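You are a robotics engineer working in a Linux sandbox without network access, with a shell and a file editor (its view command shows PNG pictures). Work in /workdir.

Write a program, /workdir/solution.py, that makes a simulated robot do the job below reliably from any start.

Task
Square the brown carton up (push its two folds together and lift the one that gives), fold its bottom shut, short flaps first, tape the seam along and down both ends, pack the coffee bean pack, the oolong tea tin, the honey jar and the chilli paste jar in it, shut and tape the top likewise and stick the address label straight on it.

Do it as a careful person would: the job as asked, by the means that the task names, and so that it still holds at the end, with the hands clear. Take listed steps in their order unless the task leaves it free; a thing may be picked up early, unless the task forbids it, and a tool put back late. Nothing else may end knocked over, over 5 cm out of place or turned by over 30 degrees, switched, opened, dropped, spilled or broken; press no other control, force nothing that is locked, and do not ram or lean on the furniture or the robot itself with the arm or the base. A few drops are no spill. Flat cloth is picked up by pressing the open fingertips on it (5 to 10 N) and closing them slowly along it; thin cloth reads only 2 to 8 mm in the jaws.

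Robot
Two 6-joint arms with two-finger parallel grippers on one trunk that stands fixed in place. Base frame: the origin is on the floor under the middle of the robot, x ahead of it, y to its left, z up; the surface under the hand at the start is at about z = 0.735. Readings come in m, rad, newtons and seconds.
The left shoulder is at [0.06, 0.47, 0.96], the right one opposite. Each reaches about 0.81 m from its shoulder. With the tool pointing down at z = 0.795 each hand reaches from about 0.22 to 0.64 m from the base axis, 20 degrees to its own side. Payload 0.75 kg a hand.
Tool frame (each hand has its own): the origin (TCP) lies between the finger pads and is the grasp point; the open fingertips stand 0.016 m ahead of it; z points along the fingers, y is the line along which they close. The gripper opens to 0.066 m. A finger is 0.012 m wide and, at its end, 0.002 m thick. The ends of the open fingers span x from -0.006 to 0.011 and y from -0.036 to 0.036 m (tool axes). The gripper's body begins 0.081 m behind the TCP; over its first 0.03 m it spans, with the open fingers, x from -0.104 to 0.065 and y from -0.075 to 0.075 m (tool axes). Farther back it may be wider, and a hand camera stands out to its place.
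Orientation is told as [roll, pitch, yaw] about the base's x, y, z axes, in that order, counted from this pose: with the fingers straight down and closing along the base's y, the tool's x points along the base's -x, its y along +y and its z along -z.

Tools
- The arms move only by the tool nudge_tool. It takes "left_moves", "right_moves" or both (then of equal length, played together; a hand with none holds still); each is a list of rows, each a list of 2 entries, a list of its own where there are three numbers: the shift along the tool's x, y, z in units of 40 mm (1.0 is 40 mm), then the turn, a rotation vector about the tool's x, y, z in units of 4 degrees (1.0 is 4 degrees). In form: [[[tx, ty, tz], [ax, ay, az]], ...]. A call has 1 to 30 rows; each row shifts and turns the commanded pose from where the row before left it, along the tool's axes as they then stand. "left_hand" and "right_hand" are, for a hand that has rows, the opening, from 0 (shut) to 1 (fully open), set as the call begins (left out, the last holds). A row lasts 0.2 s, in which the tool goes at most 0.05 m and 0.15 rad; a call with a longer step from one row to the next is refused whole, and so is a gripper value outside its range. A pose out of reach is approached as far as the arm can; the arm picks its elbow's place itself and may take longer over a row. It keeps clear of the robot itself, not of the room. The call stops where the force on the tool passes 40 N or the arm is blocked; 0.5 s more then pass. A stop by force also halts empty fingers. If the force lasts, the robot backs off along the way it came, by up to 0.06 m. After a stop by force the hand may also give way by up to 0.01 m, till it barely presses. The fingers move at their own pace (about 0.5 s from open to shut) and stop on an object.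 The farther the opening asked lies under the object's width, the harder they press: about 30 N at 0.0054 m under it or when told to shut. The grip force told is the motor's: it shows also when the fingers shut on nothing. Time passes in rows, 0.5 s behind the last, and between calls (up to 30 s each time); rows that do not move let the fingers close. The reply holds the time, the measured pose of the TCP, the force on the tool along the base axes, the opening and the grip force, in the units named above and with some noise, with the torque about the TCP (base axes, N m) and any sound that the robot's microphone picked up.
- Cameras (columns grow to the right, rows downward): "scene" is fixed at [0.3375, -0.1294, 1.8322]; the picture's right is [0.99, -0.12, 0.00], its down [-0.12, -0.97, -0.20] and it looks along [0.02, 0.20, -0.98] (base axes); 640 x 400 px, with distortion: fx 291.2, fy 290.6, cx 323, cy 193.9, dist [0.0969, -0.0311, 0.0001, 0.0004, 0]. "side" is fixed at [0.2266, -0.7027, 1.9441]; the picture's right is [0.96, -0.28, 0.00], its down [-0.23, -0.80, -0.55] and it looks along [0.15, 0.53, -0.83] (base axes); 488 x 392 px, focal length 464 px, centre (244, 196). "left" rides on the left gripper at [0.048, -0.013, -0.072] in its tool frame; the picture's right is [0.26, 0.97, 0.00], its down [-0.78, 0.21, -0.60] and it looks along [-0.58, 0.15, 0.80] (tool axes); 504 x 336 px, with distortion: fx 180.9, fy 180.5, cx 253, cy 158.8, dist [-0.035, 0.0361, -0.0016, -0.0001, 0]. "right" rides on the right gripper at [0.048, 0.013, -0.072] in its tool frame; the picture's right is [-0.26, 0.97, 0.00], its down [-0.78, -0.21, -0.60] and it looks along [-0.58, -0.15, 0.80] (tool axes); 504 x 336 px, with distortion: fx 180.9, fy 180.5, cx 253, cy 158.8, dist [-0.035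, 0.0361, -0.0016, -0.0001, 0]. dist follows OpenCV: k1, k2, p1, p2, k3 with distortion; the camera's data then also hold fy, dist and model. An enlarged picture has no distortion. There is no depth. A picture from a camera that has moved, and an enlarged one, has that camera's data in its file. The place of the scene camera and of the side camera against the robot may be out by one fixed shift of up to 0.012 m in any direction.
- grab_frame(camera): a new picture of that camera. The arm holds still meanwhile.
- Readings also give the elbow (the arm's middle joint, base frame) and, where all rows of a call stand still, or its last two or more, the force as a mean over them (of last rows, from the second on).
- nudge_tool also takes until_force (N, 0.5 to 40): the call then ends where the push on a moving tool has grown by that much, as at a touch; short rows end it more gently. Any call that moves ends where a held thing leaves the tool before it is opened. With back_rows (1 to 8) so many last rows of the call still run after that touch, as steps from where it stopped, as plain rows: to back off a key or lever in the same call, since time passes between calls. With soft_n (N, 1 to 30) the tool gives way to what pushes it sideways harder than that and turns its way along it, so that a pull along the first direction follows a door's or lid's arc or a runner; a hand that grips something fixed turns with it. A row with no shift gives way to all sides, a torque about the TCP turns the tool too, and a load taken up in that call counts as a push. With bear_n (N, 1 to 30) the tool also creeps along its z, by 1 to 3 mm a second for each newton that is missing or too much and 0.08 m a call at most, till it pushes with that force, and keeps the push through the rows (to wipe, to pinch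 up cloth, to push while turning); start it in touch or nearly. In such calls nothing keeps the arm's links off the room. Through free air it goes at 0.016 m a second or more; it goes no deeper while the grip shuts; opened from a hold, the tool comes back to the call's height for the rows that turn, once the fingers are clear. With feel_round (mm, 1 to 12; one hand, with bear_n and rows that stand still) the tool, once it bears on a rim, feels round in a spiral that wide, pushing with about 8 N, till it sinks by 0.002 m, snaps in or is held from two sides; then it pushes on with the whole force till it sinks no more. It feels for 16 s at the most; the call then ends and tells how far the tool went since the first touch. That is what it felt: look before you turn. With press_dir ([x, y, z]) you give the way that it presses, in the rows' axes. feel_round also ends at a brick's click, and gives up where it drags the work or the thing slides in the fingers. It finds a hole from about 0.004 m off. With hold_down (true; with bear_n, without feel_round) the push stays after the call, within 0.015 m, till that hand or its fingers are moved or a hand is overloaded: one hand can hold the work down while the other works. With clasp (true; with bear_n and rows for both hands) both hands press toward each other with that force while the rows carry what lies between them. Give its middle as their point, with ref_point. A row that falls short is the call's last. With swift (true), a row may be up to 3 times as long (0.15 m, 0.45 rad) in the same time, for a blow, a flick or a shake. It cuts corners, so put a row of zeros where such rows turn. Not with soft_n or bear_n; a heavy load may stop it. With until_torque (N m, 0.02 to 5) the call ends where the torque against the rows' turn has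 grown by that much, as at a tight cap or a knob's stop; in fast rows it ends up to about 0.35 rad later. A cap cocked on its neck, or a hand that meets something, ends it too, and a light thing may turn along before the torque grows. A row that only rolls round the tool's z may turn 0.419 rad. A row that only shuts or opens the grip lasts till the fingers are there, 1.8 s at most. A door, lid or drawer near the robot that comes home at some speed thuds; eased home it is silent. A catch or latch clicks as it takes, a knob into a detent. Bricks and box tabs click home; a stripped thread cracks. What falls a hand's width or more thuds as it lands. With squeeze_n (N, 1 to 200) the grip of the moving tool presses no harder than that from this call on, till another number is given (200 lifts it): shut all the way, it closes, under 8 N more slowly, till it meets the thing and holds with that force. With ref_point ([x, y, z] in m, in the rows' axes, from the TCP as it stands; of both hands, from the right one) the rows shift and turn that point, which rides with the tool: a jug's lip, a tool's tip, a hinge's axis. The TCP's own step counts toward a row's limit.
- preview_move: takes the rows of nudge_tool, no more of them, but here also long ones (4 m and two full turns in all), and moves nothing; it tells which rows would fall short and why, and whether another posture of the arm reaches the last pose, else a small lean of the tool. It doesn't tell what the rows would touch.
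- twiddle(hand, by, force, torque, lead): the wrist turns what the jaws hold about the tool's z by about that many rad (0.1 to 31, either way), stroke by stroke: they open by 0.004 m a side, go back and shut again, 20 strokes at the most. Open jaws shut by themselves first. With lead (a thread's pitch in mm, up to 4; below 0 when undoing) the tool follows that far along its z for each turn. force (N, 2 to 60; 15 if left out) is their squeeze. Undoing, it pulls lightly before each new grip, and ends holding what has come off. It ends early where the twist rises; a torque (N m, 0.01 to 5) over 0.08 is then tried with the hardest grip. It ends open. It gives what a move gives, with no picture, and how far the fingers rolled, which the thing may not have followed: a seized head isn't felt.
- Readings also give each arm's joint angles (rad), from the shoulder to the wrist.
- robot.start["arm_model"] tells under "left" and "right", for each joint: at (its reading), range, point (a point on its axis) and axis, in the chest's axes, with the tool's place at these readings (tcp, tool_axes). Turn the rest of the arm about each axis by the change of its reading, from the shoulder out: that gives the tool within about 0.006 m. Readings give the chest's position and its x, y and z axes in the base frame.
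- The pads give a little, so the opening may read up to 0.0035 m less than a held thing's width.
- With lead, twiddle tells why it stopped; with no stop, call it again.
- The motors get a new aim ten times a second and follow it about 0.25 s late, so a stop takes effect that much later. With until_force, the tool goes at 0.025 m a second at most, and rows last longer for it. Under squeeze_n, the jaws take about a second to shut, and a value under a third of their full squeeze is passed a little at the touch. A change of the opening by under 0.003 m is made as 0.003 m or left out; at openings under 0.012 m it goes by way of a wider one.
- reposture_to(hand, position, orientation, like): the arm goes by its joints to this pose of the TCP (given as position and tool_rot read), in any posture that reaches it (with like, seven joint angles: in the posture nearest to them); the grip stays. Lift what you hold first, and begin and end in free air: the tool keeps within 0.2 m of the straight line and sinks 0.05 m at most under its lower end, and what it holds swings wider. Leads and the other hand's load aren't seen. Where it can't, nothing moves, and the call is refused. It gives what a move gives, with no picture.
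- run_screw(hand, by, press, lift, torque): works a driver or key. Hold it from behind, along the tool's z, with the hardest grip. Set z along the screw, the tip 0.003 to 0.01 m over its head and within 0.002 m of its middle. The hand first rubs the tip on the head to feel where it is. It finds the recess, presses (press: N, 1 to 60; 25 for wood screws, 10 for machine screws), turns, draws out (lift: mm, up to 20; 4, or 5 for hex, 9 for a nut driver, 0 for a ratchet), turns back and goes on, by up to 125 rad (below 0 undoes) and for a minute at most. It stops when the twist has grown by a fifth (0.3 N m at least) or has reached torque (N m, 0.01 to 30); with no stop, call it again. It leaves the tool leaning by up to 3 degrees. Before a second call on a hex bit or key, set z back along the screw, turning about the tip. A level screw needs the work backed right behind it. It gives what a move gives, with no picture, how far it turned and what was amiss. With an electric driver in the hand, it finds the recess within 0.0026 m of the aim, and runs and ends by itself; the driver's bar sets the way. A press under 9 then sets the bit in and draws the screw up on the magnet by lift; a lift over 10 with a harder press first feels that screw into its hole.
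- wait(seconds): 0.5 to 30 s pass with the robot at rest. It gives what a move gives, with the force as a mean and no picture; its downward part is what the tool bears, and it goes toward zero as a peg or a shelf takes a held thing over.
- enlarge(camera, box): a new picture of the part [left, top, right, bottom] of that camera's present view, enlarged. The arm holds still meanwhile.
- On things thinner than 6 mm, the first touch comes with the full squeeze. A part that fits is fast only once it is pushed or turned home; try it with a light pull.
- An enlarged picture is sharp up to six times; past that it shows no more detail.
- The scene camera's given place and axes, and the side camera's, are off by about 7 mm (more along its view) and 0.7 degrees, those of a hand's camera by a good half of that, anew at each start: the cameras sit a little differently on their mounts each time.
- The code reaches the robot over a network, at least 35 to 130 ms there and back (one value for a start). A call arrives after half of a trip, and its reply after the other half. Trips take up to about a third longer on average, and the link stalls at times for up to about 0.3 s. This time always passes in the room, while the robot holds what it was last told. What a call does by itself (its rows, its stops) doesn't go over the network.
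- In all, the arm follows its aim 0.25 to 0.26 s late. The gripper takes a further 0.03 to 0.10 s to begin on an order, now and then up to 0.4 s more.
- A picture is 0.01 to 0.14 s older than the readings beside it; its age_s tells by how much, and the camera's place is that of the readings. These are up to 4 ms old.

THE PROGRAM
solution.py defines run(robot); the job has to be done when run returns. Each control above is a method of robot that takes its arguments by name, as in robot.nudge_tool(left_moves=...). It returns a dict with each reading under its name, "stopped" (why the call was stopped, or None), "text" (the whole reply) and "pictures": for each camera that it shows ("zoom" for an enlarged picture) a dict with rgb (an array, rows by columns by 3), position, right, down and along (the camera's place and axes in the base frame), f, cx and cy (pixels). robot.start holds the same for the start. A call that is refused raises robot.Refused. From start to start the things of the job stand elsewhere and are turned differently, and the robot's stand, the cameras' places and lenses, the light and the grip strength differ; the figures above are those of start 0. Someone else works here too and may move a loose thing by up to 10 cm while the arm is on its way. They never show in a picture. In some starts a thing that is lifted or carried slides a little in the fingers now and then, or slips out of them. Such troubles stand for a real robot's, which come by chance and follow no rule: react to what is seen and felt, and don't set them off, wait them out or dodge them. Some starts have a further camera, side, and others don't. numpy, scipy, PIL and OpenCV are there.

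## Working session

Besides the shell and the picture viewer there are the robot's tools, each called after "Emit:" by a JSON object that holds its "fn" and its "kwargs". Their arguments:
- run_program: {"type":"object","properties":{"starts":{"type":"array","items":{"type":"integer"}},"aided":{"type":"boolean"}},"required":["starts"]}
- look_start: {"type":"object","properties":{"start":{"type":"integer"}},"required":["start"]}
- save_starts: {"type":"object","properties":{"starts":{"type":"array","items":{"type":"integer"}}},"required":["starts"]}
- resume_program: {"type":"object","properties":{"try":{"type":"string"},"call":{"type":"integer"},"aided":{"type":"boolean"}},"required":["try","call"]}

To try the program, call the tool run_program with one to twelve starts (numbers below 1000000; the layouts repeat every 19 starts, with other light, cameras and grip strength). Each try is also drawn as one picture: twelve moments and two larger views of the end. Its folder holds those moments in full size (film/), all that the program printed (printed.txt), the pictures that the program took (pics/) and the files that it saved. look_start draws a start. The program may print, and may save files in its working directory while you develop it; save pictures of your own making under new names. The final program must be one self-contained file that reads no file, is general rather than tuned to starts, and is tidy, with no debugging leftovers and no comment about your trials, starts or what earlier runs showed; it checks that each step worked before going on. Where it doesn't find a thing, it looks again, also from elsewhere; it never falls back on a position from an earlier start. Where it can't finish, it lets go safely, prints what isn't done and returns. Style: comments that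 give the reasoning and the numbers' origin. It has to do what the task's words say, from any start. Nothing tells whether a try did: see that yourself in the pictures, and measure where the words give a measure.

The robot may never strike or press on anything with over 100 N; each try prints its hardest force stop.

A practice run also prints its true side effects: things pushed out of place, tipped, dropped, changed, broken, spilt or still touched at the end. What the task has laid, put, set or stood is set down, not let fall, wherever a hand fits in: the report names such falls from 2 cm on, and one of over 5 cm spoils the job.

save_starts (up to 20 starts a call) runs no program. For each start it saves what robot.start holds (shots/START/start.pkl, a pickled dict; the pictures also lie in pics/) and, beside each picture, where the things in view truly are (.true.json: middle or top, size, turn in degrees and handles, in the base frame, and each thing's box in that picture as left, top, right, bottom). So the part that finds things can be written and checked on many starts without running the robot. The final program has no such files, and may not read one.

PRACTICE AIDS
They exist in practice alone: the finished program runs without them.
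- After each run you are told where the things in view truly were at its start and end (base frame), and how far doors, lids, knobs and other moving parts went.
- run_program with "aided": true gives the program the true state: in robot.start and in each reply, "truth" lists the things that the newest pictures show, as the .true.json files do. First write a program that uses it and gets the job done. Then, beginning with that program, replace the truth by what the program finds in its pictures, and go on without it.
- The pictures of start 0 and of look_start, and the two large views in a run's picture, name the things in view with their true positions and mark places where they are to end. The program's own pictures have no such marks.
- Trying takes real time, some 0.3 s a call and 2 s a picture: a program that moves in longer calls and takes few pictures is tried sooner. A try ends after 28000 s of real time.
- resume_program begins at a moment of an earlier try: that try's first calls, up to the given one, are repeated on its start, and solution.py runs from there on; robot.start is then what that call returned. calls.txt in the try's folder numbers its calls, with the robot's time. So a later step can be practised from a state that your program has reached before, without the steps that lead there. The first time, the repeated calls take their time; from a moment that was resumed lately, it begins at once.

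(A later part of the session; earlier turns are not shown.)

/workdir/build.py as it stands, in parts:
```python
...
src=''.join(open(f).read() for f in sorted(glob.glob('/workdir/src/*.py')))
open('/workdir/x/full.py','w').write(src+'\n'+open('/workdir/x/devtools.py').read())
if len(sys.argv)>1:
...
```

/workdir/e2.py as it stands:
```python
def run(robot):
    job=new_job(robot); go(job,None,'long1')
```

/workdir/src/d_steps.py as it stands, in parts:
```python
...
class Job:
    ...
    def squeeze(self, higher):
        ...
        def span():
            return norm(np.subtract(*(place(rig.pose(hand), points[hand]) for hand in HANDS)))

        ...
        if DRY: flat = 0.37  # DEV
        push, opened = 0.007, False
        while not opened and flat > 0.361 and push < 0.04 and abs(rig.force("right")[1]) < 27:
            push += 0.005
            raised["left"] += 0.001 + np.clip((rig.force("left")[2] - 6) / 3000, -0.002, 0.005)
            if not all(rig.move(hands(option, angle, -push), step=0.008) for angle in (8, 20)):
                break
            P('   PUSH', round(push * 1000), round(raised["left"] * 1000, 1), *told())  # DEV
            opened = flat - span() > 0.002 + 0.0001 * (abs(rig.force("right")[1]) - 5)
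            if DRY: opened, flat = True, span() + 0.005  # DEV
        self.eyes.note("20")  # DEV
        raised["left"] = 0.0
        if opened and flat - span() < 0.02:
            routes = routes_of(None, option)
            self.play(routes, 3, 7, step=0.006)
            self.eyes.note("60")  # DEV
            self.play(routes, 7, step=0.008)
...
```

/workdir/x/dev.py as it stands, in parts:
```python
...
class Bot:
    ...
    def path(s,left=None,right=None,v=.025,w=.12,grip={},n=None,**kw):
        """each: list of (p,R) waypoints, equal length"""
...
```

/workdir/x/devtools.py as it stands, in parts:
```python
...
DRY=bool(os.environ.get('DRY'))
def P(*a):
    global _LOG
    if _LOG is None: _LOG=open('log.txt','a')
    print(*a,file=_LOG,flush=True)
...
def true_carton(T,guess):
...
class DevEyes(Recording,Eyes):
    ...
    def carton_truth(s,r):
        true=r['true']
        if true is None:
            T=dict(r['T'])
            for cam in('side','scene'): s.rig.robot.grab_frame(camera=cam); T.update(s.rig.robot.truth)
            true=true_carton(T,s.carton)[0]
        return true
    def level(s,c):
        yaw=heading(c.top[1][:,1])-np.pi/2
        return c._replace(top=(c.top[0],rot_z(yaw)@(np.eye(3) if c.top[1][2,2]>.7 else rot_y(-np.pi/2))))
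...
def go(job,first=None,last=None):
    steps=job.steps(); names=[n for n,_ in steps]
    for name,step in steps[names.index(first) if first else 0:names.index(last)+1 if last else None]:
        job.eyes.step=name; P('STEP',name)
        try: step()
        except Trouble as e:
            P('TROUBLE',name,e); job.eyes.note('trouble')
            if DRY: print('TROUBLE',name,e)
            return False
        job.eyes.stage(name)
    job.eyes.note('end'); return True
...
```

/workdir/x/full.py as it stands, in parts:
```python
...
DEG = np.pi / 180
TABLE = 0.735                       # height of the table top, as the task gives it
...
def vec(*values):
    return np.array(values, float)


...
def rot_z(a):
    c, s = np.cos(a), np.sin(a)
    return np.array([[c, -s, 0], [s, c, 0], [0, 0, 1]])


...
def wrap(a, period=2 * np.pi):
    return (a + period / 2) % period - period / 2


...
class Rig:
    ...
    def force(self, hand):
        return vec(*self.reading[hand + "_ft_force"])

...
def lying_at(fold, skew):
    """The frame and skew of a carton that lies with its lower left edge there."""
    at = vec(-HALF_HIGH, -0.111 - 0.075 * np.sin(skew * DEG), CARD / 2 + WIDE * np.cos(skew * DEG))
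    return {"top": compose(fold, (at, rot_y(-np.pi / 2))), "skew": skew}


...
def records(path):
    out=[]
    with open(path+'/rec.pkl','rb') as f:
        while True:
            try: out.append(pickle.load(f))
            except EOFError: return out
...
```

Emit:
{"fn": "run_program", "kwargs": {"starts": [3,6,9,13,10,16], "aided": true}}

```text
start 3: the program crashed; ended at 94 s after 68 calls; force stops 0; side effects: none; picture: runs/095_start3/film.png
truly, at the start (base frame, m): brown carton middle [0.373, 0.016, 0.737], turned -91.0 degrees; coffee bean pack middle [0.516, 0.232, 0.779], turned -172.0 degrees; brown carton inside top [0.329, 0.017, 0.813], turned -91.0 degrees; oolong tea tin middle [0.427, 0.219, 0.776], turned -172.0 degrees; honey jar middle [0.503, 0.321, 0.771], turned -172.0 degrees; chilli paste jar middle [0.414, 0.308, 0.765], turned -172.0 degrees; address label middle [0.394, -0.456, 0.81], turned -90.0 degrees; brown carton back wall middle [0.37, -0.133, 0.746], turned to 178.0 degrees (shut 90.0, open 0.0); brown carton back bottom flap middle [0.282, -0.132, 0.746], turned to 0.0 degrees (shut 90.0, open 0.0); brown carton left wall middle [0.374, 0.051, 0.743], turned to 2.0 degrees (shut 90.0, open 0.0); brown carton front bottom flap middle [0.285, 0.018, 0.737], turned to 0.0 degrees (shut 90.0, open 0.0); brown carton back top flap middle [0.459, -0.135, 0.746], turned to 0.0 degrees (shut 90.0, open 0.0); brown carton left bottom flap middle [0.289, 0.053, 0.743], turned to 0.0 degrees (shut 90.0, open 0.0); brown carton front top flap middle [0.462, 0.015, 0.737], turned to 0.0 degrees (shut 90.0, open 0.0); brown carton left top flap middle [0.459, 0.05, 0.743], turned to 0.0 degrees (shut 90.0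, open 0.0); flat produce tray middle [0.465, 0.27, 0.742], turned -172.0 degrees
truly, at the end (base frame, m): brown carton middle [0.373, 0.021, 0.737], turned -86.0 degrees; coffee bean pack middle [0.516, 0.232, 0.779], turned -172.0 degrees; brown carton inside top [0.329, 0.018, 0.813], turned -86.0 degrees; oolong tea tin middle [0.427, 0.219, 0.776], turned -172.0 degrees; honey jar middle [0.503, 0.321, 0.771], turned -172.0 degrees; chilli paste jar middle [0.414, 0.308, 0.765], turned -172.0 degrees; address label middle [0.394, -0.456, 0.81], turned -90.0 degrees
truly, parts that move: brown carton back wall turns from 90 (shut) to 0 (open) degrees: 178 at the start, 123.6 to 178 on the way, 161.5 at the end; brown carton back bottom flap turns from 90 (shut) to 0 (open) degrees: 0 at the start, 0 to 0 on the way, 0 at the end; brown carton left wall turns from 90 (shut) to 0 (open) degrees: 2 at the start, 2 to 56.4 on the way, 18.5 at the end; brown carton front bottom flap turns from 90 (shut) to 0 (open) degrees: 0 at the start, 0 to 0.1 on the way, 0.1 at the end; brown carton back top flap turns from 90 (shut) to 0 (open) degrees: 0 at the start, 0 to 0 on the way, 0 at the end; brown carton left bottom flap turns from 90 (shut) to 0 (open) degrees: 0 at the start, 0 to 0 on the way, 0 at the end; brown carton front top flap turns from 90 (shut) to 0 (open) degrees: 0 at the start, 0 to 0 on the way, 0 at the end; brown carton left top flap turns from 90 (shut) to 0 (open) degrees: 0 at the start, 0 to 0 on the way, 0 at the end
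Traceback (most recent call last):
  File "solution.py", line 4, in run
    job=new_job(robot); go(job,None,'long1')
                        ~~^^^^^^^^^^^^^^^^^^
  File "/workdir/x/full.py", line 2043, in go
    try: step()
         ~~~~^^
  File "/workdir/x/full.py", line 1304, in square
    self.eyes.look("carton")
    ~~~~~~~~~~~~~~^^^^^^^^^^
  File "/workdir/x/full.py", line 1989, in look
    true=s.carton_truth(s.record('look',name,s.carton_view())); d=(true.top[0]-s.carton.top[0])*1000
                                                                   ^^^^^^^^
AttributeError: 'NoneType' object has no attribute 'top'

start 6: the program crashed; ended at 125 s after 82 calls; force stops 0; side effects: none; picture: runs/095_start6/film.png
truly, at the start (base frame, m): brown carton middle [0.445, 0.229, 0.737], turned -90.0 degrees; coffee bean pack middle [0.482, 0.45, 0.779], turned -158.0 degrees; brown carton inside top [0.4, 0.229, 0.813], turned -90.0 degrees; oolong tea tin middle [0.399, 0.417, 0.776], turned -158.0 degrees; honey jar middle [0.449, 0.533, 0.771], turned -158.0 degrees; chilli paste jar middle [0.366, 0.5, 0.765], turned -158.0 degrees; address label middle [0.444, -0.256, 0.81], turned -90.0 degrees; flat produce tray middle [0.424, 0.475, 0.742], turned -158.0 degrees; label feeder middle [0.47, -0.256, 0.772], turned -90.0 degrees; brown carton left bottom flap middle [0.36, 0.264, 0.743], turned to 0.0 degrees (shut 90.0, open 0.0); brown carton left wall middle [0.445, 0.264, 0.743], turned to 2.0 degrees (shut 90.0, open 0.0); brown carton front bottom flap middle [0.356, 0.229, 0.737], turned to 0.0 degrees (shut 90.0, open 0.0); brown carton left top flap middle [0.53, 0.264, 0.743], turned to 0.0 degrees (shut 90.0, open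 0.0)
truly, at the end (base frame, m): brown carton middle [0.381, 0.214, 0.737], turned -78.0 degrees; coffee bean pack middle [0.482, 0.45, 0.779], turned -158.0 degrees; brown carton inside top [0.337, 0.205, 0.813], turned -78.0 degrees; oolong tea tin middle [0.399, 0.417, 0.776], turned -158.0 degrees; honey jar middle [0.449, 0.533, 0.771], turned -158.0 degrees; chilli paste jar middle [0.366, 0.5, 0.765], turned -158.0 degrees; address label middle [0.444, -0.256, 0.81], turned -90.0 degrees
truly, parts that move: brown carton left bottom flap turns from 90 (shut) to 0 (open) degrees: 0 at the start, 0 to 0 on the way, 0 at the end; brown carton left wall turns from 90 (shut) to 0 (open) degrees: 2 at the start, 2 to 59.4 on the way, 19.7 at the end; brown carton front bottom flap turns from 90 (shut) to 0 (open) degrees: 0 at the start, 0 to 0 on the way, 0 at the end; brown carton left top flap turns from 90 (shut) to 0 (open) degrees: 0 at the start, 0 to 0 on the way, 0 at the end; brown carton front top flap turns from 90 (shut) to 0 (open) degrees: 0 at the start, 0 to 0 on the way, 0 at the end; brown carton back wall turns from 90 (shut) to 0 (open) degrees: 178 at the start, 120.6 to 178 on the way, 160.3 at the end; brown carton back bottom flap turns from 90 (shut) to 0 (open) degrees: 0 at the start, 0 to 0 on the way, 0 at the end; brown carton back top flap turns from 90 (shut) to 0 (open) degrees: 0 at the start, 0 to 0 on the way, 0 at the end
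Traceback (most recent call last):
  File "solution.py", line 4, in run
    job=new_job(robot); go(job,None,'long1')
                        ~~^^^^^^^^^^^^^^^^^^
  File "/workdir/x/full.py", line 2043, in go
    try: step()
         ~~~~^^
  File "/workdir/x/full.py", line 1304, in square
    self.eyes.look("carton")
    ~~~~~~~~~~~~~~^^^^^^^^^^
  File "/workdir/x/full.py", line 1989, in look
    true=s.carton_truth(s.record('look',name,s.carton_view())); d=(true.top[0]-s.carton.top[0])*1000
                                                                   ^^^^^^^^
AttributeError: 'NoneType' object has no attribute 'top'

start 9: the program crashed; ended at 100 s after 70 calls; force stops 0; side effects: none; picture: runs/095_start9/film.png
truly, at the start (base frame, m): brown carton middle [0.475, 0.043, 0.737], turned -84.0 degrees; coffee bean pack middle [0.486, 0.291, 0.779], turned 117.0 degrees; brown carton inside top [0.431, 0.038, 0.813], turned -84.0 degrees; oolong tea tin middle [0.445, 0.371, 0.776], turned 117.0 degrees; honey jar middle [0.566, 0.332, 0.771], turned 117.0 degrees; chilli paste jar middle [0.525, 0.412, 0.765], turned 117.0 degrees; address label middle [0.494, -0.456, 0.81], turned -90.0 degrees; flat produce tray middle [0.505, 0.351, 0.742], turned 117.0 degrees; brown carton left bottom flap middle [0.387, 0.069, 0.743], turned to 0.0 degrees (shut 90.0, open 0.0); brown carton left wall middle [0.472, 0.078, 0.743], turned to 2.0 degrees (shut 90.0, open 0.0); brown carton back bottom flap middle [0.402, -0.116, 0.746], turned to 0.0 degrees (shut 90.0, open 0.0); brown carton left top flap middle [0.556, 0.086, 0.743], turned to 0.0 degrees (shut 90.0, open 0.0); brown carton front bottom flap middle [0.387, 0.034, 0.737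], turned to 0.0 degrees (shut 90.0, open 0.0); brown carton front top flap middle [0.564, 0.052, 0.737], turned to 0.0 degrees (shut 90.0, open 0.0); brown carton back wall middle [0.491, -0.106, 0.746], turned to 178.0 degrees (shut 90.0, open 0.0); brown carton back top flap middle [0.579, -0.097, 0.746], turned to 0.0 degrees (shut 90.0, open 0.0)
truly, at the end (base frame, m): brown carton middle [0.477, 0.042, 0.737], turned -86.0 degrees; coffee bean pack middle [0.486, 0.291, 0.779], turned 117.0 degrees; brown carton inside top [0.432, 0.039, 0.813], turned -86.0 degrees; oolong tea tin middle [0.445, 0.371, 0.776], turned 117.0 degrees; honey jar middle [0.566, 0.332, 0.771], turned 117.0 degrees; chilli paste jar middle [0.525, 0.412, 0.765], turned 117.0 degrees; address label middle [0.494, -0.456, 0.81], turned -90.0 degrees
truly, parts that move: brown carton left bottom flap turns from 90 (shut) to 0 (open) degrees: 0 at the start, 0 to 0 on the way, 0 at the end; brown carton left wall turns from 90 (shut) to 0 (open) degrees: 2 at the start, 2 to 56.7 on the way, 18.6 at the end; brown carton back bottom flap turns from 90 (shut) to 0 (open) degrees: 0 at the start, 0 to 0 on the way, 0 at the end; brown carton left top flap turns from 90 (shut) to 0 (open) degrees: 0 at the start, 0 to 0 on the way, 0 at the end; brown carton front bottom flap turns from 90 (shut) to 0 (open) degrees: 0 at the start, 0 to 0 on the way, 0 at the end; brown carton front top flap turns from 90 (shut) to 0 (open) degrees: 0 at the start, 0 to 0 on the way, 0 at the end; brown carton back wall turns from 90 (shut) to 0 (open) degrees: 178 at the start, 123.3 to 178 on the way, 161.4 at the end; brown carton back top flap turns from 90 (shut) to 0 (open) degrees: 0 at the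 start, 0 to 0 on the way, 0 at the end
Traceback (most recent call last):
  File "solution.py", line 4, in run
    job=new_job(robot); go(job,None,'long1')
                        ~~^^^^^^^^^^^^^^^^^^
  File "/workdir/x/full.py", line 2043, in go
    try: step()
         ~~~~^^
  File "/workdir/x/full.py", line 1304, in square
    self.eyes.look("carton")
    ~~~~~~~~~~~~~~^^^^^^^^^^
  File "/workdir/x/full.py", line 1989, in look
    true=s.carton_truth(s.record('look',name,s.carton_view())); d=(true.top[0]-s.carton.top[0])*1000
                                                                   ^^^^^^^^
AttributeError: 'NoneType' object has no attribute 'top'

start 13: the program crashed; ended at 67 s after 48 calls; force stops 0; side effects: none; picture: runs/095_start13/film.png
truly, at the start (base frame, m): brown carton middle [0.378, 0.239, 0.737], turned -93.0 degrees; coffee bean pack middle [0.33, 0.616, 0.779], turned -11.0 degrees; brown carton inside top [0.334, 0.241, 0.813], turned -93.0 degrees; oolong tea tin middle [0.419, 0.599, 0.776], turned -11.0 degrees; honey jar middle [0.313, 0.527, 0.771], turned -11.0 degrees; chilli paste jar middle [0.402, 0.51, 0.765], turned -11.0 degrees; address label middle [0.394, -0.256, 0.81], turned -90.0 degrees; brown carton back wall middle [0.371, 0.089, 0.746], turned to 178.0 degrees (shut 90.0, open 0.0); red tape gun middle [0.422, -0.106, 0.764], turned -2.0 degrees; brown carton back bottom flap middle [0.282, 0.093, 0.746], turned to 0.0 degrees (shut 90.0, open 0.0); brown carton back top flap middle [0.46, 0.085, 0.746], turned to 0.0 degrees (shut 90.0, open 0.0); label feeder middle [0.42, -0.256, 0.772], turned -90.0 degrees; brown carton front bottom flap middle [0.289, 0.243, 0.737],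 turned to 0.0 degrees (shut 90.0, open 0.0); flat produce tray middle [0.366, 0.563, 0.742], turned -11.0 degrees; brown carton front top flap middle [0.467, 0.234, 0.737], turned to 0.0 degrees (shut 90.0, open 0.0); brown carton left wall middle [0.38, 0.274, 0.743], turned to 2.0 degrees (shut 90.0, open 0.0)
truly, at the end (base frame, m): brown carton middle [0.384, 0.24, 0.737], turned -91.0 degrees; coffee bean pack middle [0.33, 0.616, 0.779], turned -11.0 degrees; brown carton inside top [0.339, 0.242, 0.813], turned -91.0 degrees; oolong tea tin middle [0.419, 0.599, 0.776], turned -11.0 degrees; honey jar middle [0.313, 0.527, 0.771], turned -11.0 degrees; chilli paste jar middle [0.402, 0.51, 0.765], turned -11.0 degrees; address label middle [0.394, -0.256, 0.81], turned -90.0 degrees
truly, parts that move: brown carton back wall turns from 90 (shut) to 0 (open) degrees: 178 at the start, 120.3 to 178 on the way, 160.7 at the end; brown carton back bottom flap turns from 90 (shut) to 0 (open) degrees: 0 at the start, 0 to 0 on the way, 0 at the end; brown carton back top flap turns from 90 (shut) to 0 (open) degrees: 0 at the start, 0 to 0 on the way, 0 at the end; brown carton front bottom flap turns from 90 (shut) to 0 (open) degrees: 0 at the start, 0 to 0 on the way, 0 at the end; brown carton front top flap turns from 90 (shut) to 0 (open) degrees: 0 at the start, 0 to 0 on the way, 0 at the end; brown carton left wall turns from 90 (shut) to 0 (open) degrees: 2 at the start, 2 to 59.7 on the way, 19.3 at the end; brown carton left bottom flap turns from 90 (shut) to 0 (open) degrees: 0 at the start, 0 to 0 on the way, 0 at the end; brown carton left top flap turns from 90 (shut) to 0 (open) degrees: 0 at the start, 0 to 0 on the way, 0 at the end
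Traceback (most recent call last):
  File "solution.py", line 4, in run
    job=new_job(robot); go(job,None,'long1')
                        ~~^^^^^^^^^^^^^^^^^^
  File "/workdir/x/full.py", line 2043, in go
    try: step()
         ~~~~^^
  File "/workdir/x/full.py", line 1304, in square
    self.eyes.look("carton")
    ~~~~~~~~~~~~~~^^^^^^^^^^
  File "/workdir/x/full.py", line 1989, in look
    true=s.carton_truth(s.record('look',name,s.carton_view())); d=(true.top[0]-s.carton.top[0])*1000
                                                                   ^^^^^^^^
AttributeError: 'NoneType' object has no attribute 'top'

start 10: the program crashed; ended at 126 s after 88 calls; force stops 0; side effects: none; picture: runs/095_start10/film.png
truly, at the start (base frame, m): brown carton middle [0.445, 0.179, 0.737], turned -90.0 degrees; coffee bean pack middle [0.494, 0.545, 0.779], turned -129.0 degrees; brown carton inside top [0.4, 0.179, 0.813], turned -90.0 degrees; oolong tea tin middle [0.437, 0.476, 0.776], turned -129.0 degrees; honey jar middle [0.425, 0.602, 0.771], turned -129.0 degrees; chilli paste jar middle [0.368, 0.533, 0.765], turned -129.0 degrees; address label middle [0.444, -0.306, 0.81], turned -90.0 degrees; brown carton back bottom flap middle [0.356, 0.029, 0.746], turned to 0.0 degrees (shut 90.0, open 0.0); brown carton back wall middle [0.445, 0.029, 0.746], turned to 178.0 degrees (shut 90.0, open 0.0); brown carton front bottom flap middle [0.356, 0.179, 0.737], turned to 0.0 degrees (shut 90.0, open 0.0); brown carton left bottom flap middle [0.36, 0.214, 0.743], turned to 0.0 degrees (shut 90.0, open 0.0); brown carton back top flap middle [0.534, 0.029, 0.746], turned to 0.0 degrees (shut 90.0, open 0.0); red tape gun middle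 [0.476, -0.171, 0.764], turned 0.0 degrees; brown carton left wall middle [0.445, 0.214, 0.743], turned to 2.0 degrees (shut 90.0, open 0.0); brown carton front top flap middle [0.534, 0.179, 0.737], turned to 0.0 degrees (shut 90.0, open 0.0); brown carton left top flap middle [0.53, 0.214, 0.743], turned to 0.0 degrees (shut 90.0, open 0.0)
truly, at the end (base frame, m): brown carton middle [0.45, 0.178, 0.737], turned -89.0 degrees; coffee bean pack middle [0.494, 0.545, 0.779], turned -129.0 degrees; brown carton inside top [0.405, 0.177, 0.813], turned -89.0 degrees; oolong tea tin middle [0.437, 0.476, 0.776], turned -129.0 degrees; honey jar middle [0.425, 0.602, 0.771], turned -129.0 degrees; chilli paste jar middle [0.368, 0.533, 0.765], turned -129.0 degrees; address label middle [0.444, -0.306, 0.81], turned -90.0 degrees
truly, parts that move: brown carton back bottom flap turns from 90 (shut) to 0 (open) degrees: 0 at the start, 0 to 0 on the way, 0 at the end; brown carton back wall turns from 90 (shut) to 0 (open) degrees: 178 at the start, 122.1 to 178 on the way, 161.7 at the end; brown carton front bottom flap turns from 90 (shut) to 0 (open) degrees: 0 at the start, 0 to 0 on the way, 0 at the end; brown carton left bottom flap turns from 90 (shut) to 0 (open) degrees: 0 at the start, 0 to 0 on the way, 0 at the end; brown carton back top flap turns from 90 (shut) to 0 (open) degrees: 0 at the start, 0 to 0 on the way, 0 at the end; brown carton left wall turns from 90 (shut) to 0 (open) degrees: 2 at the start, 2 to 57.9 on the way, 18.3 at the end; brown carton front top flap turns from 90 (shut) to 0 (open) degrees: 0 at the start, 0 to 0 on the way, 0 at the end; brown carton left top flap turns from 90 (shut) to 0 (open) degrees: 0 at the start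, 0 to 0 on the way, 0 at the end
Traceback (most recent call last):
  File "solution.py", line 4, in run
    job=new_job(robot); go(job,None,'long1')
                        ~~^^^^^^^^^^^^^^^^^^
  File "/workdir/x/full.py", line 2043, in go
    try: step()
         ~~~~^^
  File "/workdir/x/full.py", line 1304, in square
    self.eyes.look("carton")
    ~~~~~~~~~~~~~~^^^^^^^^^^
  File "/workdir/x/full.py", line 1989, in look
    true=s.carton_truth(s.record('look',name,s.carton_view())); d=(true.top[0]-s.carton.top[0])*1000
                                                                   ^^^^^^^^
AttributeError: 'NoneType' object has no attribute 'top'

start 16: the program crashed; ended at 97 s after 65 calls; force stops 0; side effects: none; picture: runs/095_start16/film.png
truly, at the start (base frame, m): brown carton middle [0.42, 0.117, 0.737], turned -93.0 degrees; coffee bean pack middle [0.439, 0.409, 0.779], turned 16.0 degrees; brown carton inside top [0.375, 0.12, 0.813], turned -93.0 degrees; oolong tea tin middle [0.526, 0.434, 0.776], turned 16.0 degrees; honey jar middle [0.464, 0.322, 0.771], turned 16.0 degrees; chilli paste jar middle [0.551, 0.347, 0.765], turned 16.0 degrees; address label middle [0.444, -0.356, 0.81], turned -90.0 degrees; brown carton back bottom flap middle [0.323, -0.027, 0.746], turned to 0.0 degrees (shut 90.0, open 0.0); brown carton left bottom flap middle [0.337, 0.157, 0.743], turned to 0.0 degrees (shut 90.0, open 0.0); brown carton back wall middle [0.412, -0.032, 0.746], turned to 178.0 degrees (shut 90.0, open 0.0); brown carton left wall middle [0.422, 0.153, 0.743], turned to 2.0 degrees (shut 90.0, open 0.0); brown carton front bottom flap middle [0.331, 0.122, 0.737], turned to 0.0 degrees (shut 90.0, open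 0.0); flat produce tray middle [0.495, 0.378, 0.742], turned 16.0 degrees; brown carton left top flap middle [0.506, 0.148, 0.743], turned to 0.0 degrees (shut 90.0, open 0.0); brown carton back top flap middle [0.5, -0.037, 0.746], turned to 0.0 degrees (shut 90.0, open 0.0); brown carton front top flap middle [0.508, 0.113, 0.737], turned to 0.0 degrees (shut 90.0, open 0.0)
truly, at the end (base frame, m): brown carton middle [0.412, 0.124, 0.737], turned -88.0 degrees; coffee bean pack middle [0.439, 0.409, 0.779], turned 16.0 degrees; brown carton inside top [0.367, 0.123, 0.813], turned -88.0 degrees; oolong tea tin middle [0.526, 0.434, 0.776], turned 16.0 degrees; honey jar middle [0.464, 0.322, 0.771], turned 16.0 degrees; chilli paste jar middle [0.551, 0.347, 0.765], turned 16.0 degrees; address label middle [0.444, -0.356, 0.81], turned -90.0 degrees
truly, parts that move: brown carton back bottom flap turns from 90 (shut) to 0 (open) degrees: 0 at the start, 0 to 0 on the way, 0 at the end; brown carton left bottom flap turns from 90 (shut) to 0 (open) degrees: 0 at the start, 0 to 0 on the way, 0 at the end; brown carton back wall turns from 90 (shut) to 0 (open) degrees: 178 at the start, 122 to 178 on the way, 160.8 at the end; brown carton left wall turns from 90 (shut) to 0 (open) degrees: 2 at the start, 2 to 58 on the way, 19.2 at the end; brown carton front bottom flap turns from 90 (shut) to 0 (open) degrees: 0 at the start, 0 to 0.1 on the way, 0.1 at the end; brown carton left top flap turns from 90 (shut) to 0 (open) degrees: 0 at the start, 0 to 0 on the way, 0 at the end; brown carton back top flap turns from 90 (shut) to 0 (open) degrees: 0 at the start, 0 to 0 on the way, 0 at the end; brown carton front top flap turns from 90 (shut) to 0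 (open) degrees: 0 at the start, 0 to 0 on the way, 0 at the end
Traceback (most recent call last):
  File "solution.py", line 4, in run
    job=new_job(robot); go(job,None,'long1')
                        ~~^^^^^^^^^^^^^^^^^^
  File "/workdir/x/full.py", line 2043, in go
    try: step()
         ~~~~^^
  File "/workdir/x/full.py", line 1304, in square
    self.eyes.look("carton")
    ~~~~~~~~~~~~~~^^^^^^^^^^
  File "/workdir/x/full.py", line 1989, in look
    true=s.carton_truth(s.record('look',name,s.carton_view())); d=(true.top[0]-s.carton.top[0])*1000
                                                                   ^^^^^^^^
AttributeError: 'NoneType' object has no attribute 'top'
```

```bash
cd /workdir && C=220 ./S 095 square 16 3 6 9 13 10 16; python3 - <<'E'
import sys; sys.path.insert(0,'/workdir/x')
from full import *
import full, __main__
for s in (3,9):
    R=records(f'runs/095_start{s}')
    for r in R[-3:]: print(r['kind'],r['name'],{k:(v.get('now'),v.get('centre')) for k,v in r['T'].items() if 'wall' in k or 'flap' in k or 'carton' in k})
E
```

```text
== 3
STEP square
 FIT [0.0044]
 SLIDE [0. 10. 0.] 6 [0.012]
 FIT [0.0088]
 SET [1.2 -1.3] 376.9 [1.5 -1.5 0.2] [0.4 -0.5 0. ] [-2. 1. 2.] [2. 2. -2.]
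 FLAT 367.9 [8.1 4.1 0. ] [1.8 -6.8 -0.7] [1. 9. 8.] [3. -7. -1.]
 PUSH 12 2.8 364.3 [3.7 8.3 -1.9] [1.9 -14.2 -5.1] [-4. 15. 7.] [0. -13. -2.]
 > #58 20: [0.329 -0.057 0.76 ] yaw 4.0 tilt 91 skew 74 [4 8 -2] [2 -14 -6] [0.0659, 0.0659]
 > #60 60: [0.327 -0.078 0.802] yaw 3.4 tilt 90 skew 34 [5 8 -3] [1 -7 -1] [0.0659, 0.0659]
== 6
STEP square
 FIT [-0.0078]
 SLIDE [-60. -10. 0.] 12 [0.012]
 FIT [0.0041]
 SLIDE [-15. 0. 0.] 0 [0.012]
 FIT [0.0086]
 CHOICE squeeze the folds 0.87 (0.06, -0.03, 1)
 SET [0.1 -1.2] 378.6 [-1. 0.6 -0.1] [-0.6 -0. 0.5] [1. 2. 4.] [-4. -4. 1.]
 FLAT 367.7 [4.2 6.3 0.1] [6.2 -4. 1. ] [3. 10. 11.] [-2. -8. 4.]
 PUSH 12 2.9 365.0 [-1.2 5.4 -2.5] [12.2 -15.5 -6. ] [-6. 12. 6.] [2. -10. -2.]
 > #72 20: [0.354 0.125 0.759] yaw 12.6 tilt 91 skew 79 [-1 5 -3] [13 -15 -7] [0.0659, 0.0659]
 > #74 60: [0.344 0.104 0.805] yaw 11.2 tilt 90 skew 31 [0 3 -2] [4 -4 2] [0.0659, 0.0659]
== 9
STEP square
 FIT [-0.0018]
 SLIDE [-15. 0. 0.] -3 [0.012]
 FIT [0.0093]
 CHOICE squeeze the folds 0.8 (0, -0.03, 1)
 SET [1.4 -1.8] 377.9 [1. -0.3 0.3] [0.1 -0.4 -0.3] [-3. 1. 1.] [2. 1. -0.]
 FLAT 367.5 [5.8 4.8 0.1] [2.3 -5.6 -0.3] [-0. 5. 5.] [3. -2. -1.]
 PUSH 12 2.1 366.4 [2.3 8.3 -0.4] [6.7 -15.9 -3.6] [-5. 9. 7.] [-1. -10. -2.]
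 PUSH 17 3.5 363.0 [4.1 11.9 -1.9] [7.7 -18.9 -3.7] [-6. 14. 7.] [0. -13. -2.]
 > #60 20: [0.43 -0.037 0.76 ] yaw 4.2 tilt 90 skew 74 [5 11 -2] [8 -19 -5] [0.0659, 0.0659]
 > #62 60: [0.424 0. 0.802] yaw 4.3 tilt 90 skew 33 [0 5 -3] [5 -7 0] [0.0659, 0.0659]
== 13
STEP square
 FIT [0.012]
 SET [1.3 -2.3] 377.7 [-0.4 0.1 0.3] [0.5 0.2 -0.5] [1. -1. -2.] [2. 4. -2.]
 FLAT 366.2 [1.3 4.3 0.6] [5.7 -4.5 -1. ] [0. 7. -1.] [2. -2. -1.]
 PUSH 12 0.3 362.6 [3. 7.5 1. ] [7.8 -14. -8.4] [-4. 13. 12.] [-2. -13. -1.]
 > #38 20: [0.337 0.167 0.76 ] yaw -0.7 tilt 90 skew 74 [3 7 1] [8 -14 -9] [0.066, 0.066]
 > #40 60: [0.337 0.204 0.805] yaw -0.2 tilt 90 skew 30 [-1 3 -1] [6 -4 3] [0.066, 0.066]
== 10
STEP square
 FIT [0.012]
 SET [1.4 -1. ] 378.4 [-1. 0.6 -0.1] [0.1 0.1 -0.4] [1. -1. 4.] [-1. -1. -1.]
 FLAT 367.5 [2.2 6.7 -0.3] [6.2 -3.2 2.1] [2. 7. 8.] [0. -7. -0.]
 PUSH 12 3.0 366.0 [3.3 8.8 -1.5] [7.9 -15.5 -6.4] [-4. 12. 6.] [-0. -11. -2.]
 PUSH 17 4.0 364.5 [4.5 13. -2.4] [12. -19.5 -5.9] [-4. 15. 5.] [-1. -15. -0.]
 PUSH 22 4.7 364.8 [6.3 18.1 -3. ] [14.2 -24.9 -7.8] [-4. 19. 6.] [-1. -19. -0.]
 PUSH 27 5.5 365.1 [7.2 22.2 -4.1] [17. -31. -9.7] [-5. 24. 6.] [-1. -24. -1.]
 PUSH 32 6.5 365.6 [8.6 26.8 -5. ] [21.4 -36.6 -9.5] [-5. 28. 7.] [-0. -27. 0.]
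 PUSH 37 7.8 366.2 [9.9 32.2 -6.2] [24.6 -41.9 -13.8] [-5. 31. 6.] [-0. -32. 0.]
 > #51 20: [0.411 0.097 0.751] yaw 3.2 tilt 90 skew 81 [11 30 -7] [25 -41 -16] [0.066, 0.066]
 FIT [0.012]
 SET [1.3 -2.1] 378.3 [1. 0.3 0.8] [-0.1 -0.1 -0.4] [1. 0. -2.] [4. 4. -2.]
 FLAT 367.2 [2.6 3.9 1.3] [2.1 -5.8 0.1] [2. 5. -2.] [4. -1. -2.]
 PUSH 12 0.3 364.2 [2.7 7.3 1.4] [7.7 -15. -4.7] [-5. 12. 9.] [-1. -11. -2.]
 > #78 20: [0.407 0.099 0.759] yaw 2.3 tilt 91 skew 76 [3 7 1] [8 -15 -6] [0.066, 0.066]
== 16
STEP square
 FIT [-0.0017]
 SLIDE [-15. 10. 0.] 6 [0.012]
 FIT [0.012]
 SET [2.1 -1.6] 378.1 [0.4 -0.2 0.1] [-0.5 -0.4 -0.2] [2. -0. 4.] [3. 3. -2.]
 FLAT 366.9 [3.5 5. -0.1] [1.9 -4.5 0.2] [3. 4. 4.] [0. -2. -2.]
 PUSH 12 2.4 363.4 [0.4 6.9 -0.2] [5.4 -14.6 -5.1] [-6. 12. 10.] [0. -10. -2.]
 > #55 20: [0.361 0.051 0.761] yaw 3.4 tilt 90 skew 74 [1 6 0] [6 -14 -6] [0.066, 0.066]
 > #57 60: [0.361 0.088 0.804] yaw 3.7 tilt 90 skew 32 [1 3 -2] [6 -7 1] [0.066, 0.066]
note 20 {'brown carton': (None, [0.3747, 0.0183, 0.737]), 'left bottom flap': (0.0, [0.2868, 0.0517, 0.762]), 'left wall': (16.5, [0.3719, 0.0573, 0.762]), 'right bottom flap': (0.1, [0.302, -0.1694, 0.758]), 'back wall': (163.5, [0.3842, -0.1247, 0.783]), 'back bottom flap': (0.0, [0.2961, -0.1314, 0.783]), 'front bottom flap': (0.1, [0.2857, 0.0127, 0.737]), 'left top flap': (0.0, [0.4569, 0.063, 0.762]), 'back top flap': (0.0, [0.4732, -0.119, 0.783])}
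note 60 {'brown carton': (None, [0.3755, -0.0337, 0.738]), 'left bottom flap': (0.0, [0.2868, 0.0307, 0.805]), 'back wall': (123.6, [0.3812, -0.1177, 0.866]), 'left wall': (56.4, [0.3718, 0.0363, 0.805]), 'back bottom flap': (0.0, [0.2922, -0.1223, 0.866]), 'right bottom flap': (0.1, [0.2999, -0.1914, 0.799]), 'front bottom flap': (0.1, [0.2875, -0.0383, 0.738]), 'right top flap': (-0.0, [0.4699, -0.182, 0.799]), 'back top flap': (0.0, [0.4692, -0.112, 0.866]), 'left top flap': (0.0, [0.4568, 0.041, 0.805])}
look carton {'brown carton': (None, [0.3737, 0.0183, 0.737])}
note 20 {'brown carton': (None, [0.4748, 0.0392, 0.737]), 'left bottom flap': (0.0, [0.3878, 0.0711, 0.761]), 'left wall': (16.0, [0.4728, 0.0772, 0.761]), 'back wall': (164.0, [0.486, -0.1048, 0.782]), 'back bottom flap': (0.0, [0.397, -0.1109, 0.782]), 'front bottom flap': (0.0, [0.3869, 0.0321, 0.737]), 'back top flap': (0.0, [0.574, -0.0977, 0.782]), 'left top flap': (0.0, [0.5568, 0.0833, 0.761]), 'front top flap': (0.0, [0.5638, 0.0453, 0.737])}
note 60 {'brown carton': (None, [0.4718, 0.0462, 0.738]), 'left bottom flap': (0.0, [0.3828, 0.1091, 0.805]), 'back wall': (123.3, [0.4779, -0.0378, 0.866]), 'left wall': (56.7, [0.4668, 0.1152, 0.805]), 'back bottom flap': (0.0, [0.3899, -0.0449, 0.866]), 'right bottom flap': (-0.0, [0.399, -0.1129, 0.8]), 'front bottom flap': (0.0, [0.3838, 0.0391, 0.738]), 'right top flap': (-0.0, [0.568, -0.1007, 0.8]), 'back top flap': (0.0, [0.5669, -0.0317, 0.866]), 'left top flap': (0.0, [0.5517, 0.1213, 0.805])}
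look carton {'brown carton': (None, [0.4718, 0.0402, 0.737])}
```

```bash
cd /workdir && python3 - <<'E'
s=open('src/d_steps.py').read()
s=s.replace('''opened = flat - span() > 0.002 + 0.0001 * (abs(rig.force("right")[1]) - 5)''','''opened = flat - span() > 0.0023''')
open('src/d_steps.py','w').write(s)
s=open('x/devtools.py').read()
s=s.replace('''            true=true_carton(T,s.carton)[0]
''','''            true=true_carton(T,s.carton)[0]
        if true is None and s.carton.top[1][2,2]<.5:
            t=T['brown carton']; R=rot_z(wrap(t['yaw']*DEG+np.pi/2,np.pi)); true=s.carton._replace(**lying_at((vec(*t['centre'][:2],TABLE)+R@Y*.111,R),s.carton.skew))
''')
s=s.replace('''        except Trouble as e:
            P('TROUBLE',name,e); job''','''        except Exception as e:
            if not isinstance(e,Trouble): P(traceback.format_exc()); DRY and traceback.print_exc()
            P('TROUBLE',name,e); job''')
open('x/devtools.py','w').write(s)
E
./build.py e2.py && ./dry 3
```

```text
layout 3 sim 232 s cpu 3 s open the carton out 0.71; stand the carton up 0.6; take the far flap 0.8
```

Emit:
{"fn": "run_program", "kwargs": {"starts": [3,6,9,13], "aided": true}}

```text
start 3: the program ran to its end; ended at 150 s after 104 calls; force stops 0; side effects: none; picture: runs/096_start3/film.png
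truly, at the start (base frame, m): brown carton middle [0.373, 0.016, 0.737], turned -91.0 degrees; coffee bean pack middle [0.516, 0.232, 0.779], turned -172.0 degrees; brown carton inside top [0.329, 0.017, 0.813], turned -91.0 degrees; oolong tea tin middle [0.427, 0.219, 0.776], turned -172.0 degrees; honey jar middle [0.503, 0.321, 0.771], turned -172.0 degrees; chilli paste jar middle [0.414, 0.308, 0.765], turned -172.0 degrees; address label middle [0.394, -0.456, 0.81], turned -90.0 degrees; brown carton back wall middle [0.37, -0.133, 0.746], turned to 178.0 degrees (shut 90.0, open 0.0); brown carton back bottom flap middle [0.282, -0.132, 0.746], turned to 0.0 degrees (shut 90.0, open 0.0); brown carton left wall middle [0.374, 0.051, 0.743], turned to 2.0 degrees (shut 90.0, open 0.0); brown carton front bottom flap middle [0.285, 0.018, 0.737], turned to 0.0 degrees (shut 90.0, open 0.0); brown carton back top flap middle [0.459, -0.135, 0.746], turned to 0.0 degrees (shut 90.0, open 0.0); brown carton left bottom flap middle [0.289, 0.053, 0.743], turned to 0.0 degrees (shut 90.0, open 0.0); brown carton front top flap middle [0.462, 0.015, 0.737], turned to 0.0 degrees (shut 90.0, open 0.0); brown carton left top flap middle [0.459, 0.05, 0.743], turned to 0.0 degrees (shut 90.0, open 0.0); flat produce tray middle [0.465, 0.27, 0.742], turned -172.0 degrees
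truly, at the end (base frame, m): brown carton middle [0.431, 0.029, 0.737], turned -82.0 degrees; coffee bean pack middle [0.516, 0.232, 0.779], turned -172.0 degrees; brown carton inside top [0.386, 0.023, 0.813], turned -82.0 degrees; oolong tea tin middle [0.427, 0.219, 0.776], turned -172.0 degrees; honey jar middle [0.503, 0.321, 0.771], turned -172.0 degrees; chilli paste jar middle [0.414, 0.308, 0.765], turned -172.0 degrees; address label middle [0.394, -0.456, 0.81], turned -90.0 degrees
truly, parts that move: brown carton back wall turns from 90 (shut) to 0 (open) degrees: 178 at the start, 102.3 to 178 on the way, 153.1 at the end; brown carton back bottom flap turns from 90 (shut) to 0 (open) degrees: 0 at the start, 0 to 0 on the way, 0 at the end; brown carton left wall turns from 90 (shut) to 0 (open) degrees: 2 at the start, 2 to 77.7 on the way, 26.9 at the end; brown carton front bottom flap turns from 90 (shut) to 0 (open) degrees: 0 at the start, 0 to 1.8 on the way, 0.4 at the end; brown carton back top flap turns from 90 (shut) to 0 (open) degrees: 0 at the start, 0 to 0.1 on the way, 0.1 at the end; brown carton left bottom flap turns from 90 (shut) to 0 (open) degrees: 0 at the start, 0 to 1.6 on the way, 0.9 at the end; brown carton front top flap turns from 90 (shut) to 0 (open) degrees: 0 at the start, 0 to 0.5 on the way, 0.5 at the end; brown carton left top flap turns from 90 (shut) to 0 (open) degrees: 0 at the start, 0 to 0.2 on the way, 0.2 at the end

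start 6: the program ran to its end; ended at 182 s after 115 calls; force stops 2, the hardest at 53 N; side effects: pc carton back is still touched; picture: runs/096_start6/film.png
truly, at the start (base frame, m): brown carton middle [0.445, 0.229, 0.737], turned -90.0 degrees; coffee bean pack middle [0.482, 0.45, 0.779], turned -158.0 degrees; brown carton inside top [0.4, 0.229, 0.813], turned -90.0 degrees; oolong tea tin middle [0.399, 0.417, 0.776], turned -158.0 degrees; honey jar middle [0.449, 0.533, 0.771], turned -158.0 degrees; chilli paste jar middle [0.366, 0.5, 0.765], turned -158.0 degrees; address label middle [0.444, -0.256, 0.81], turned -90.0 degrees; flat produce tray middle [0.424, 0.475, 0.742], turned -158.0 degrees; label feeder middle [0.47, -0.256, 0.772], turned -90.0 degrees; brown carton left bottom flap middle [0.36, 0.264, 0.743], turned to 0.0 degrees (shut 90.0, open 0.0); brown carton left wall middle [0.445, 0.264, 0.743], turned to 2.0 degrees (shut 90.0, open 0.0); brown carton front bottom flap middle [0.356, 0.229, 0.737], turned to 0.0 degrees (shut 90.0, open 0.0); brown carton left top flap middle [0.53, 0.264, 0.743], turned to 0.0 degrees (shut 90.0, open 0.0)
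truly, at the end (base frame, m): brown carton middle [0.375, 0.212, 0.737], turned -75.0 degrees; coffee bean pack middle [0.482, 0.45, 0.779], turned -158.0 degrees; brown carton inside top [0.332, 0.201, 0.813], turned -75.0 degrees; oolong tea tin middle [0.399, 0.417, 0.776], turned -158.0 degrees; honey jar middle [0.449, 0.533, 0.771], turned -158.0 degrees; chilli paste jar middle [0.366, 0.5, 0.765], turned -158.0 degrees; address label middle [0.444, -0.256, 0.81], turned -90.0 degrees; brown carton right wall middle [0.422, 0.035, 0.756], turned to 14.7 degrees (shut 90.0, open 0.0); brown carton right bottom flap middle [0.34, 0.014, 0.756], turned to -0.0 degrees (shut 90.0, open 0.0); brown carton left bottom flap middle [0.284, 0.227, 0.76], turned to 0.0 degrees (shut 90.0, open 0.0); brown carton back wall middle [0.412, 0.072, 0.779], turned to 165.3 degrees (shut 90.0, open 0.0); brown carton left wall middle [0.366, 0.249, 0.76], turned to 14.7 degrees (shut 90.0, open 0.0); brown carton back bottom flap middle [0.326, 0.049, 0.779], turned to 0.0 degrees (shut 90.0, open 0.0); red tape gun middle [0.465, -0.101, 0.764], turned 2.0 degrees; brown carton front bottom flap middle [0.289, 0.19, 0.737], turned to 0.1 degrees (shut 90.0, open 0.0); brown carton right top flap middle [0.504, 0.057, 0.756], turned to -0.0 degrees (shut 90.0, open 0.0)
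truly, parts that move: brown carton left bottom flap turns from 90 (shut) to 0 (open) degrees: 0 at the start, 0 to 0 on the way, 0 at the end; brown carton left wall turns from 90 (shut) to 0 (open) degrees: 2 at the start, 2 to 60 on the way, 14.7 at the end; brown carton front bottom flap turns from 90 (shut) to 0 (open) degrees: 0 at the start, 0 to 0.1 on the way, 0.1 at the end; brown carton left top flap turns from 90 (shut) to 0 (open) degrees: 0 at the start, 0 to 0 on the way, 0 at the end; brown carton front top flap turns from 90 (shut) to 0 (open) degrees: 0 at the start, 0 to 0 on the way, 0 at the end; brown carton back wall turns from 90 (shut) to 0 (open) degrees: 178 at the start, 120 to 178 on the way, 165.3 at the end; brown carton back bottom flap turns from 90 (shut) to 0 (open) degrees: 0 at the start, 0 to 0 on the way, 0 at the end; brown carton back top flap turns from 90 (shut) to 0 (open) degrees: 0 at the start, 0 to 0 on the way, 0 at the end

start 9: the program ran to its end; ended at 165 s after 109 calls; force stops 0; side effects: none; picture: runs/096_start9/film.png
truly, at the start (base frame, m): brown carton middle [0.475, 0.043, 0.737], turned -84.0 degrees; coffee bean pack middle [0.486, 0.291, 0.779], turned 117.0 degrees; brown carton inside top [0.431, 0.038, 0.813], turned -84.0 degrees; oolong tea tin middle [0.445, 0.371, 0.776], turned 117.0 degrees; honey jar middle [0.566, 0.332, 0.771], turned 117.0 degrees; chilli paste jar middle [0.525, 0.412, 0.765], turned 117.0 degrees; address label middle [0.494, -0.456, 0.81], turned -90.0 degrees; flat produce tray middle [0.505, 0.351, 0.742], turned 117.0 degrees; brown carton left bottom flap middle [0.387, 0.069, 0.743], turned to 0.0 degrees (shut 90.0, open 0.0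); brown carton left wall middle [0.472, 0.078, 0.743], turned to 2.0 degrees (shut 90.0, open 0.0); brown carton back bottom flap middle [0.402, -0.116, 0.746], turned to 0.0 degrees (shut 90.0, open 0.0); brown carton left top flap middle [0.556, 0.086, 0.743], turned to 0.0 degrees (shut 90.0, open 0.0); brown carton front bottom flap middle [0.387, 0.034, 0.737], turned to 0.0 degrees (shut 90.0, open 0.0); brown carton front top flap middle [0.564, 0.052, 0.737], turned to 0.0 degrees (shut 90.0, open 0.0); brown carton back wall middle [0.491, -0.106, 0.746], turned to 178.0 degrees (shut 90.0, open 0.0); brown carton back top flap middle [0.579, -0.097, 0.746], turned to 0.0 degrees (shut 90.0, open 0.0)
truly, at the end (base frame, m): brown carton middle [0.471, 0.077, 0.737], turned -91.0 degrees; coffee bean pack middle [0.486, 0.291, 0.779], turned 117.0 degrees; brown carton inside top [0.426, 0.078, 0.813], turned -91.0 degrees; oolong tea tin middle [0.445, 0.371, 0.776], turned 117.0 degrees; honey jar middle [0.566, 0.332, 0.771], turned 117.0 degrees; chilli paste jar middle [0.525, 0.412, 0.765], turned 117.0 degrees; address label middle [0.494, -0.456, 0.81], turned -90.0 degrees; brown carton back bottom flap middle [0.379, -0.051, 0.816], turned to 0.2 degrees (shut 90.0, open 0.0); brown carton left bottom flap middle [0.387, 0.124, 0.778], turned to 1.0 degrees (shut 90.0, open 0.0); brown carton right bottom flap middle [0.382, -0.097, 0.775], turned to -0.0 degrees (shut 90.0, open 0.0); brown carton back wall middle [0.468, -0.053, 0.816], turned to 149.8 degrees (shut 90.0, open 0.0); brown carton front bottom flap middle [0.382, 0.079, 0.737], turned to 0.7 degrees (shut 90.0, open 0.0); brown carton left wall middle [0.472, 0.123, 0.778],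 turned to 30.2 degrees (shut 90.0, open 0.0); brown carton right wall middle [0.467, -0.099, 0.775], turned to 30.2 degrees (shut 90.0, open 0.0); brown carton back top flap middle [0.557, -0.055, 0.816], turned to 0.1 degrees (shut 90.0, open 0.0); brown carton left top flap middle [0.557, 0.121, 0.778], turned to 0.0 degrees (shut 90.0, open 0.0)
truly, parts that move: brown carton left bottom flap turns from 90 (shut) to 0 (open) degrees: 0 at the start, 0 to 2.3 on the way, 1 at the end; brown carton left wall turns from 90 (shut) to 0 (open) degrees: 2 at the start, 2 to 81.5 on the way, 30.2 at the end; brown carton back bottom flap turns from 90 (shut) to 0 (open) degrees: 0 at the start, 0 to 0.2 on the way, 0.2 at the end; brown carton left top flap turns from 90 (shut) to 0 (open) degrees: 0 at the start, 0 to 0 on the way, 0 at the end; brown carton front bottom flap turns from 90 (shut) to 0 (open) degrees: 0 at the start, 0 to 1.9 on the way, 0.7 at the end; brown carton front top flap turns from 90 (shut) to 0 (open) degrees: 0 at the start, 0 to 0.6 on the way, 0.6 at the end; brown carton back wall turns from 90 (shut) to 0 (open) degrees: 178 at the start, 98.5 to 178 on the way, 149.8 at the end; brown carton back top flap turns from 90 (shut) to 0 (open) degrees: 0 at the start, 0 to 0.1 on the way, 0.1 at the end

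start 13: the program ran to its end; ended at 116 s after 81 calls; force stops 0; side effects: none; picture: runs/096_start13/film.png
truly, at the start (base frame, m): brown carton middle [0.378, 0.239, 0.737], turned -93.0 degrees; coffee bean pack middle [0.33, 0.616, 0.779], turned -11.0 degrees; brown carton inside top [0.334, 0.241, 0.813], turned -93.0 degrees; oolong tea tin middle [0.419, 0.599, 0.776], turned -11.0 degrees; honey jar middle [0.313, 0.527, 0.771], turned -11.0 degrees; chilli paste jar middle [0.402, 0.51, 0.765], turned -11.0 degrees; address label middle [0.394, -0.256, 0.81], turned -90.0 degrees; brown carton back wall middle [0.371, 0.089, 0.746], turned to 178.0 degrees (shut 90.0, open 0.0); red tape gun middle [0.422, -0.106, 0.764], turned -2.0 degrees; brown carton back bottom flap middle [0.282, 0.093, 0.746], turned to 0.0 degrees (shut 90.0, open 0.0); brown carton back top flap middle [0.46, 0.085, 0.746], turned to 0.0 degrees (shut 90.0, open 0.0); label feeder middle [0.42, -0.256, 0.772], turned -90.0 degrees; brown carton front bottom flap middle [0.289, 0.243, 0.737], turned to 0.0 degrees (shut 90.0, open 0.0); flat produce tray middle [0.366, 0.563, 0.742], turned -11.0 degrees; brown carton front top flap middle [0.467, 0.234, 0.737], turned to 0.0 degrees (shut 90.0, open 0.0); brown carton left wall middle [0.38, 0.274, 0.743], turned to 2.0 degrees (shut 90.0, open 0.0)
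truly, at the end (base frame, m): brown carton middle [0.438, 0.307, 0.737], turned -88.0 degrees; coffee bean pack middle [0.33, 0.616, 0.779], turned -11.0 degrees; brown carton inside top [0.394, 0.306, 0.813], turned -88.0 degrees; oolong tea tin middle [0.419, 0.599, 0.776], turned -11.0 degrees; honey jar middle [0.313, 0.527, 0.771], turned -11.0 degrees; chilli paste jar middle [0.402, 0.51, 0.765], turned -11.0 degrees; address label middle [0.394, -0.256, 0.81], turned -90.0 degrees
truly, parts that move: brown carton back wall turns from 90 (shut) to 0 (open) degrees: 178 at the start, 94.2 to 178 on the way, 150.5 at the end; brown carton back bottom flap turns from 90 (shut) to 0 (open) degrees: 0 at the start, 0 to 0 on the way, 0 at the end; brown carton back top flap turns from 90 (shut) to 0 (open) degrees: 0 at the start, 0 to 0 on the way, 0 at the end; brown carton front bottom flap turns from 90 (shut) to 0 (open) degrees: 0 at the start, 0 to 3.2 on the way, 1.1 at the end; brown carton front top flap turns from 90 (shut) to 0 (open) degrees: 0 at the start, 0 to 0.1 on the way, 0.1 at the end; brown carton left wall turns from 90 (shut) to 0 (open) degrees: 2 at the start, 2 to 85.8 on the way, 49.8 at the end; brown carton left bottom flap turns from 90 (shut) to 0 (open) degrees: 0 at the start, 0 to 0.4 on the way, 0.4 at the end; brown carton left top flap turns from 90 (shut) to 0 (open) degrees: 0 at the start, 0 to 0 on the way, 0 at the end
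```

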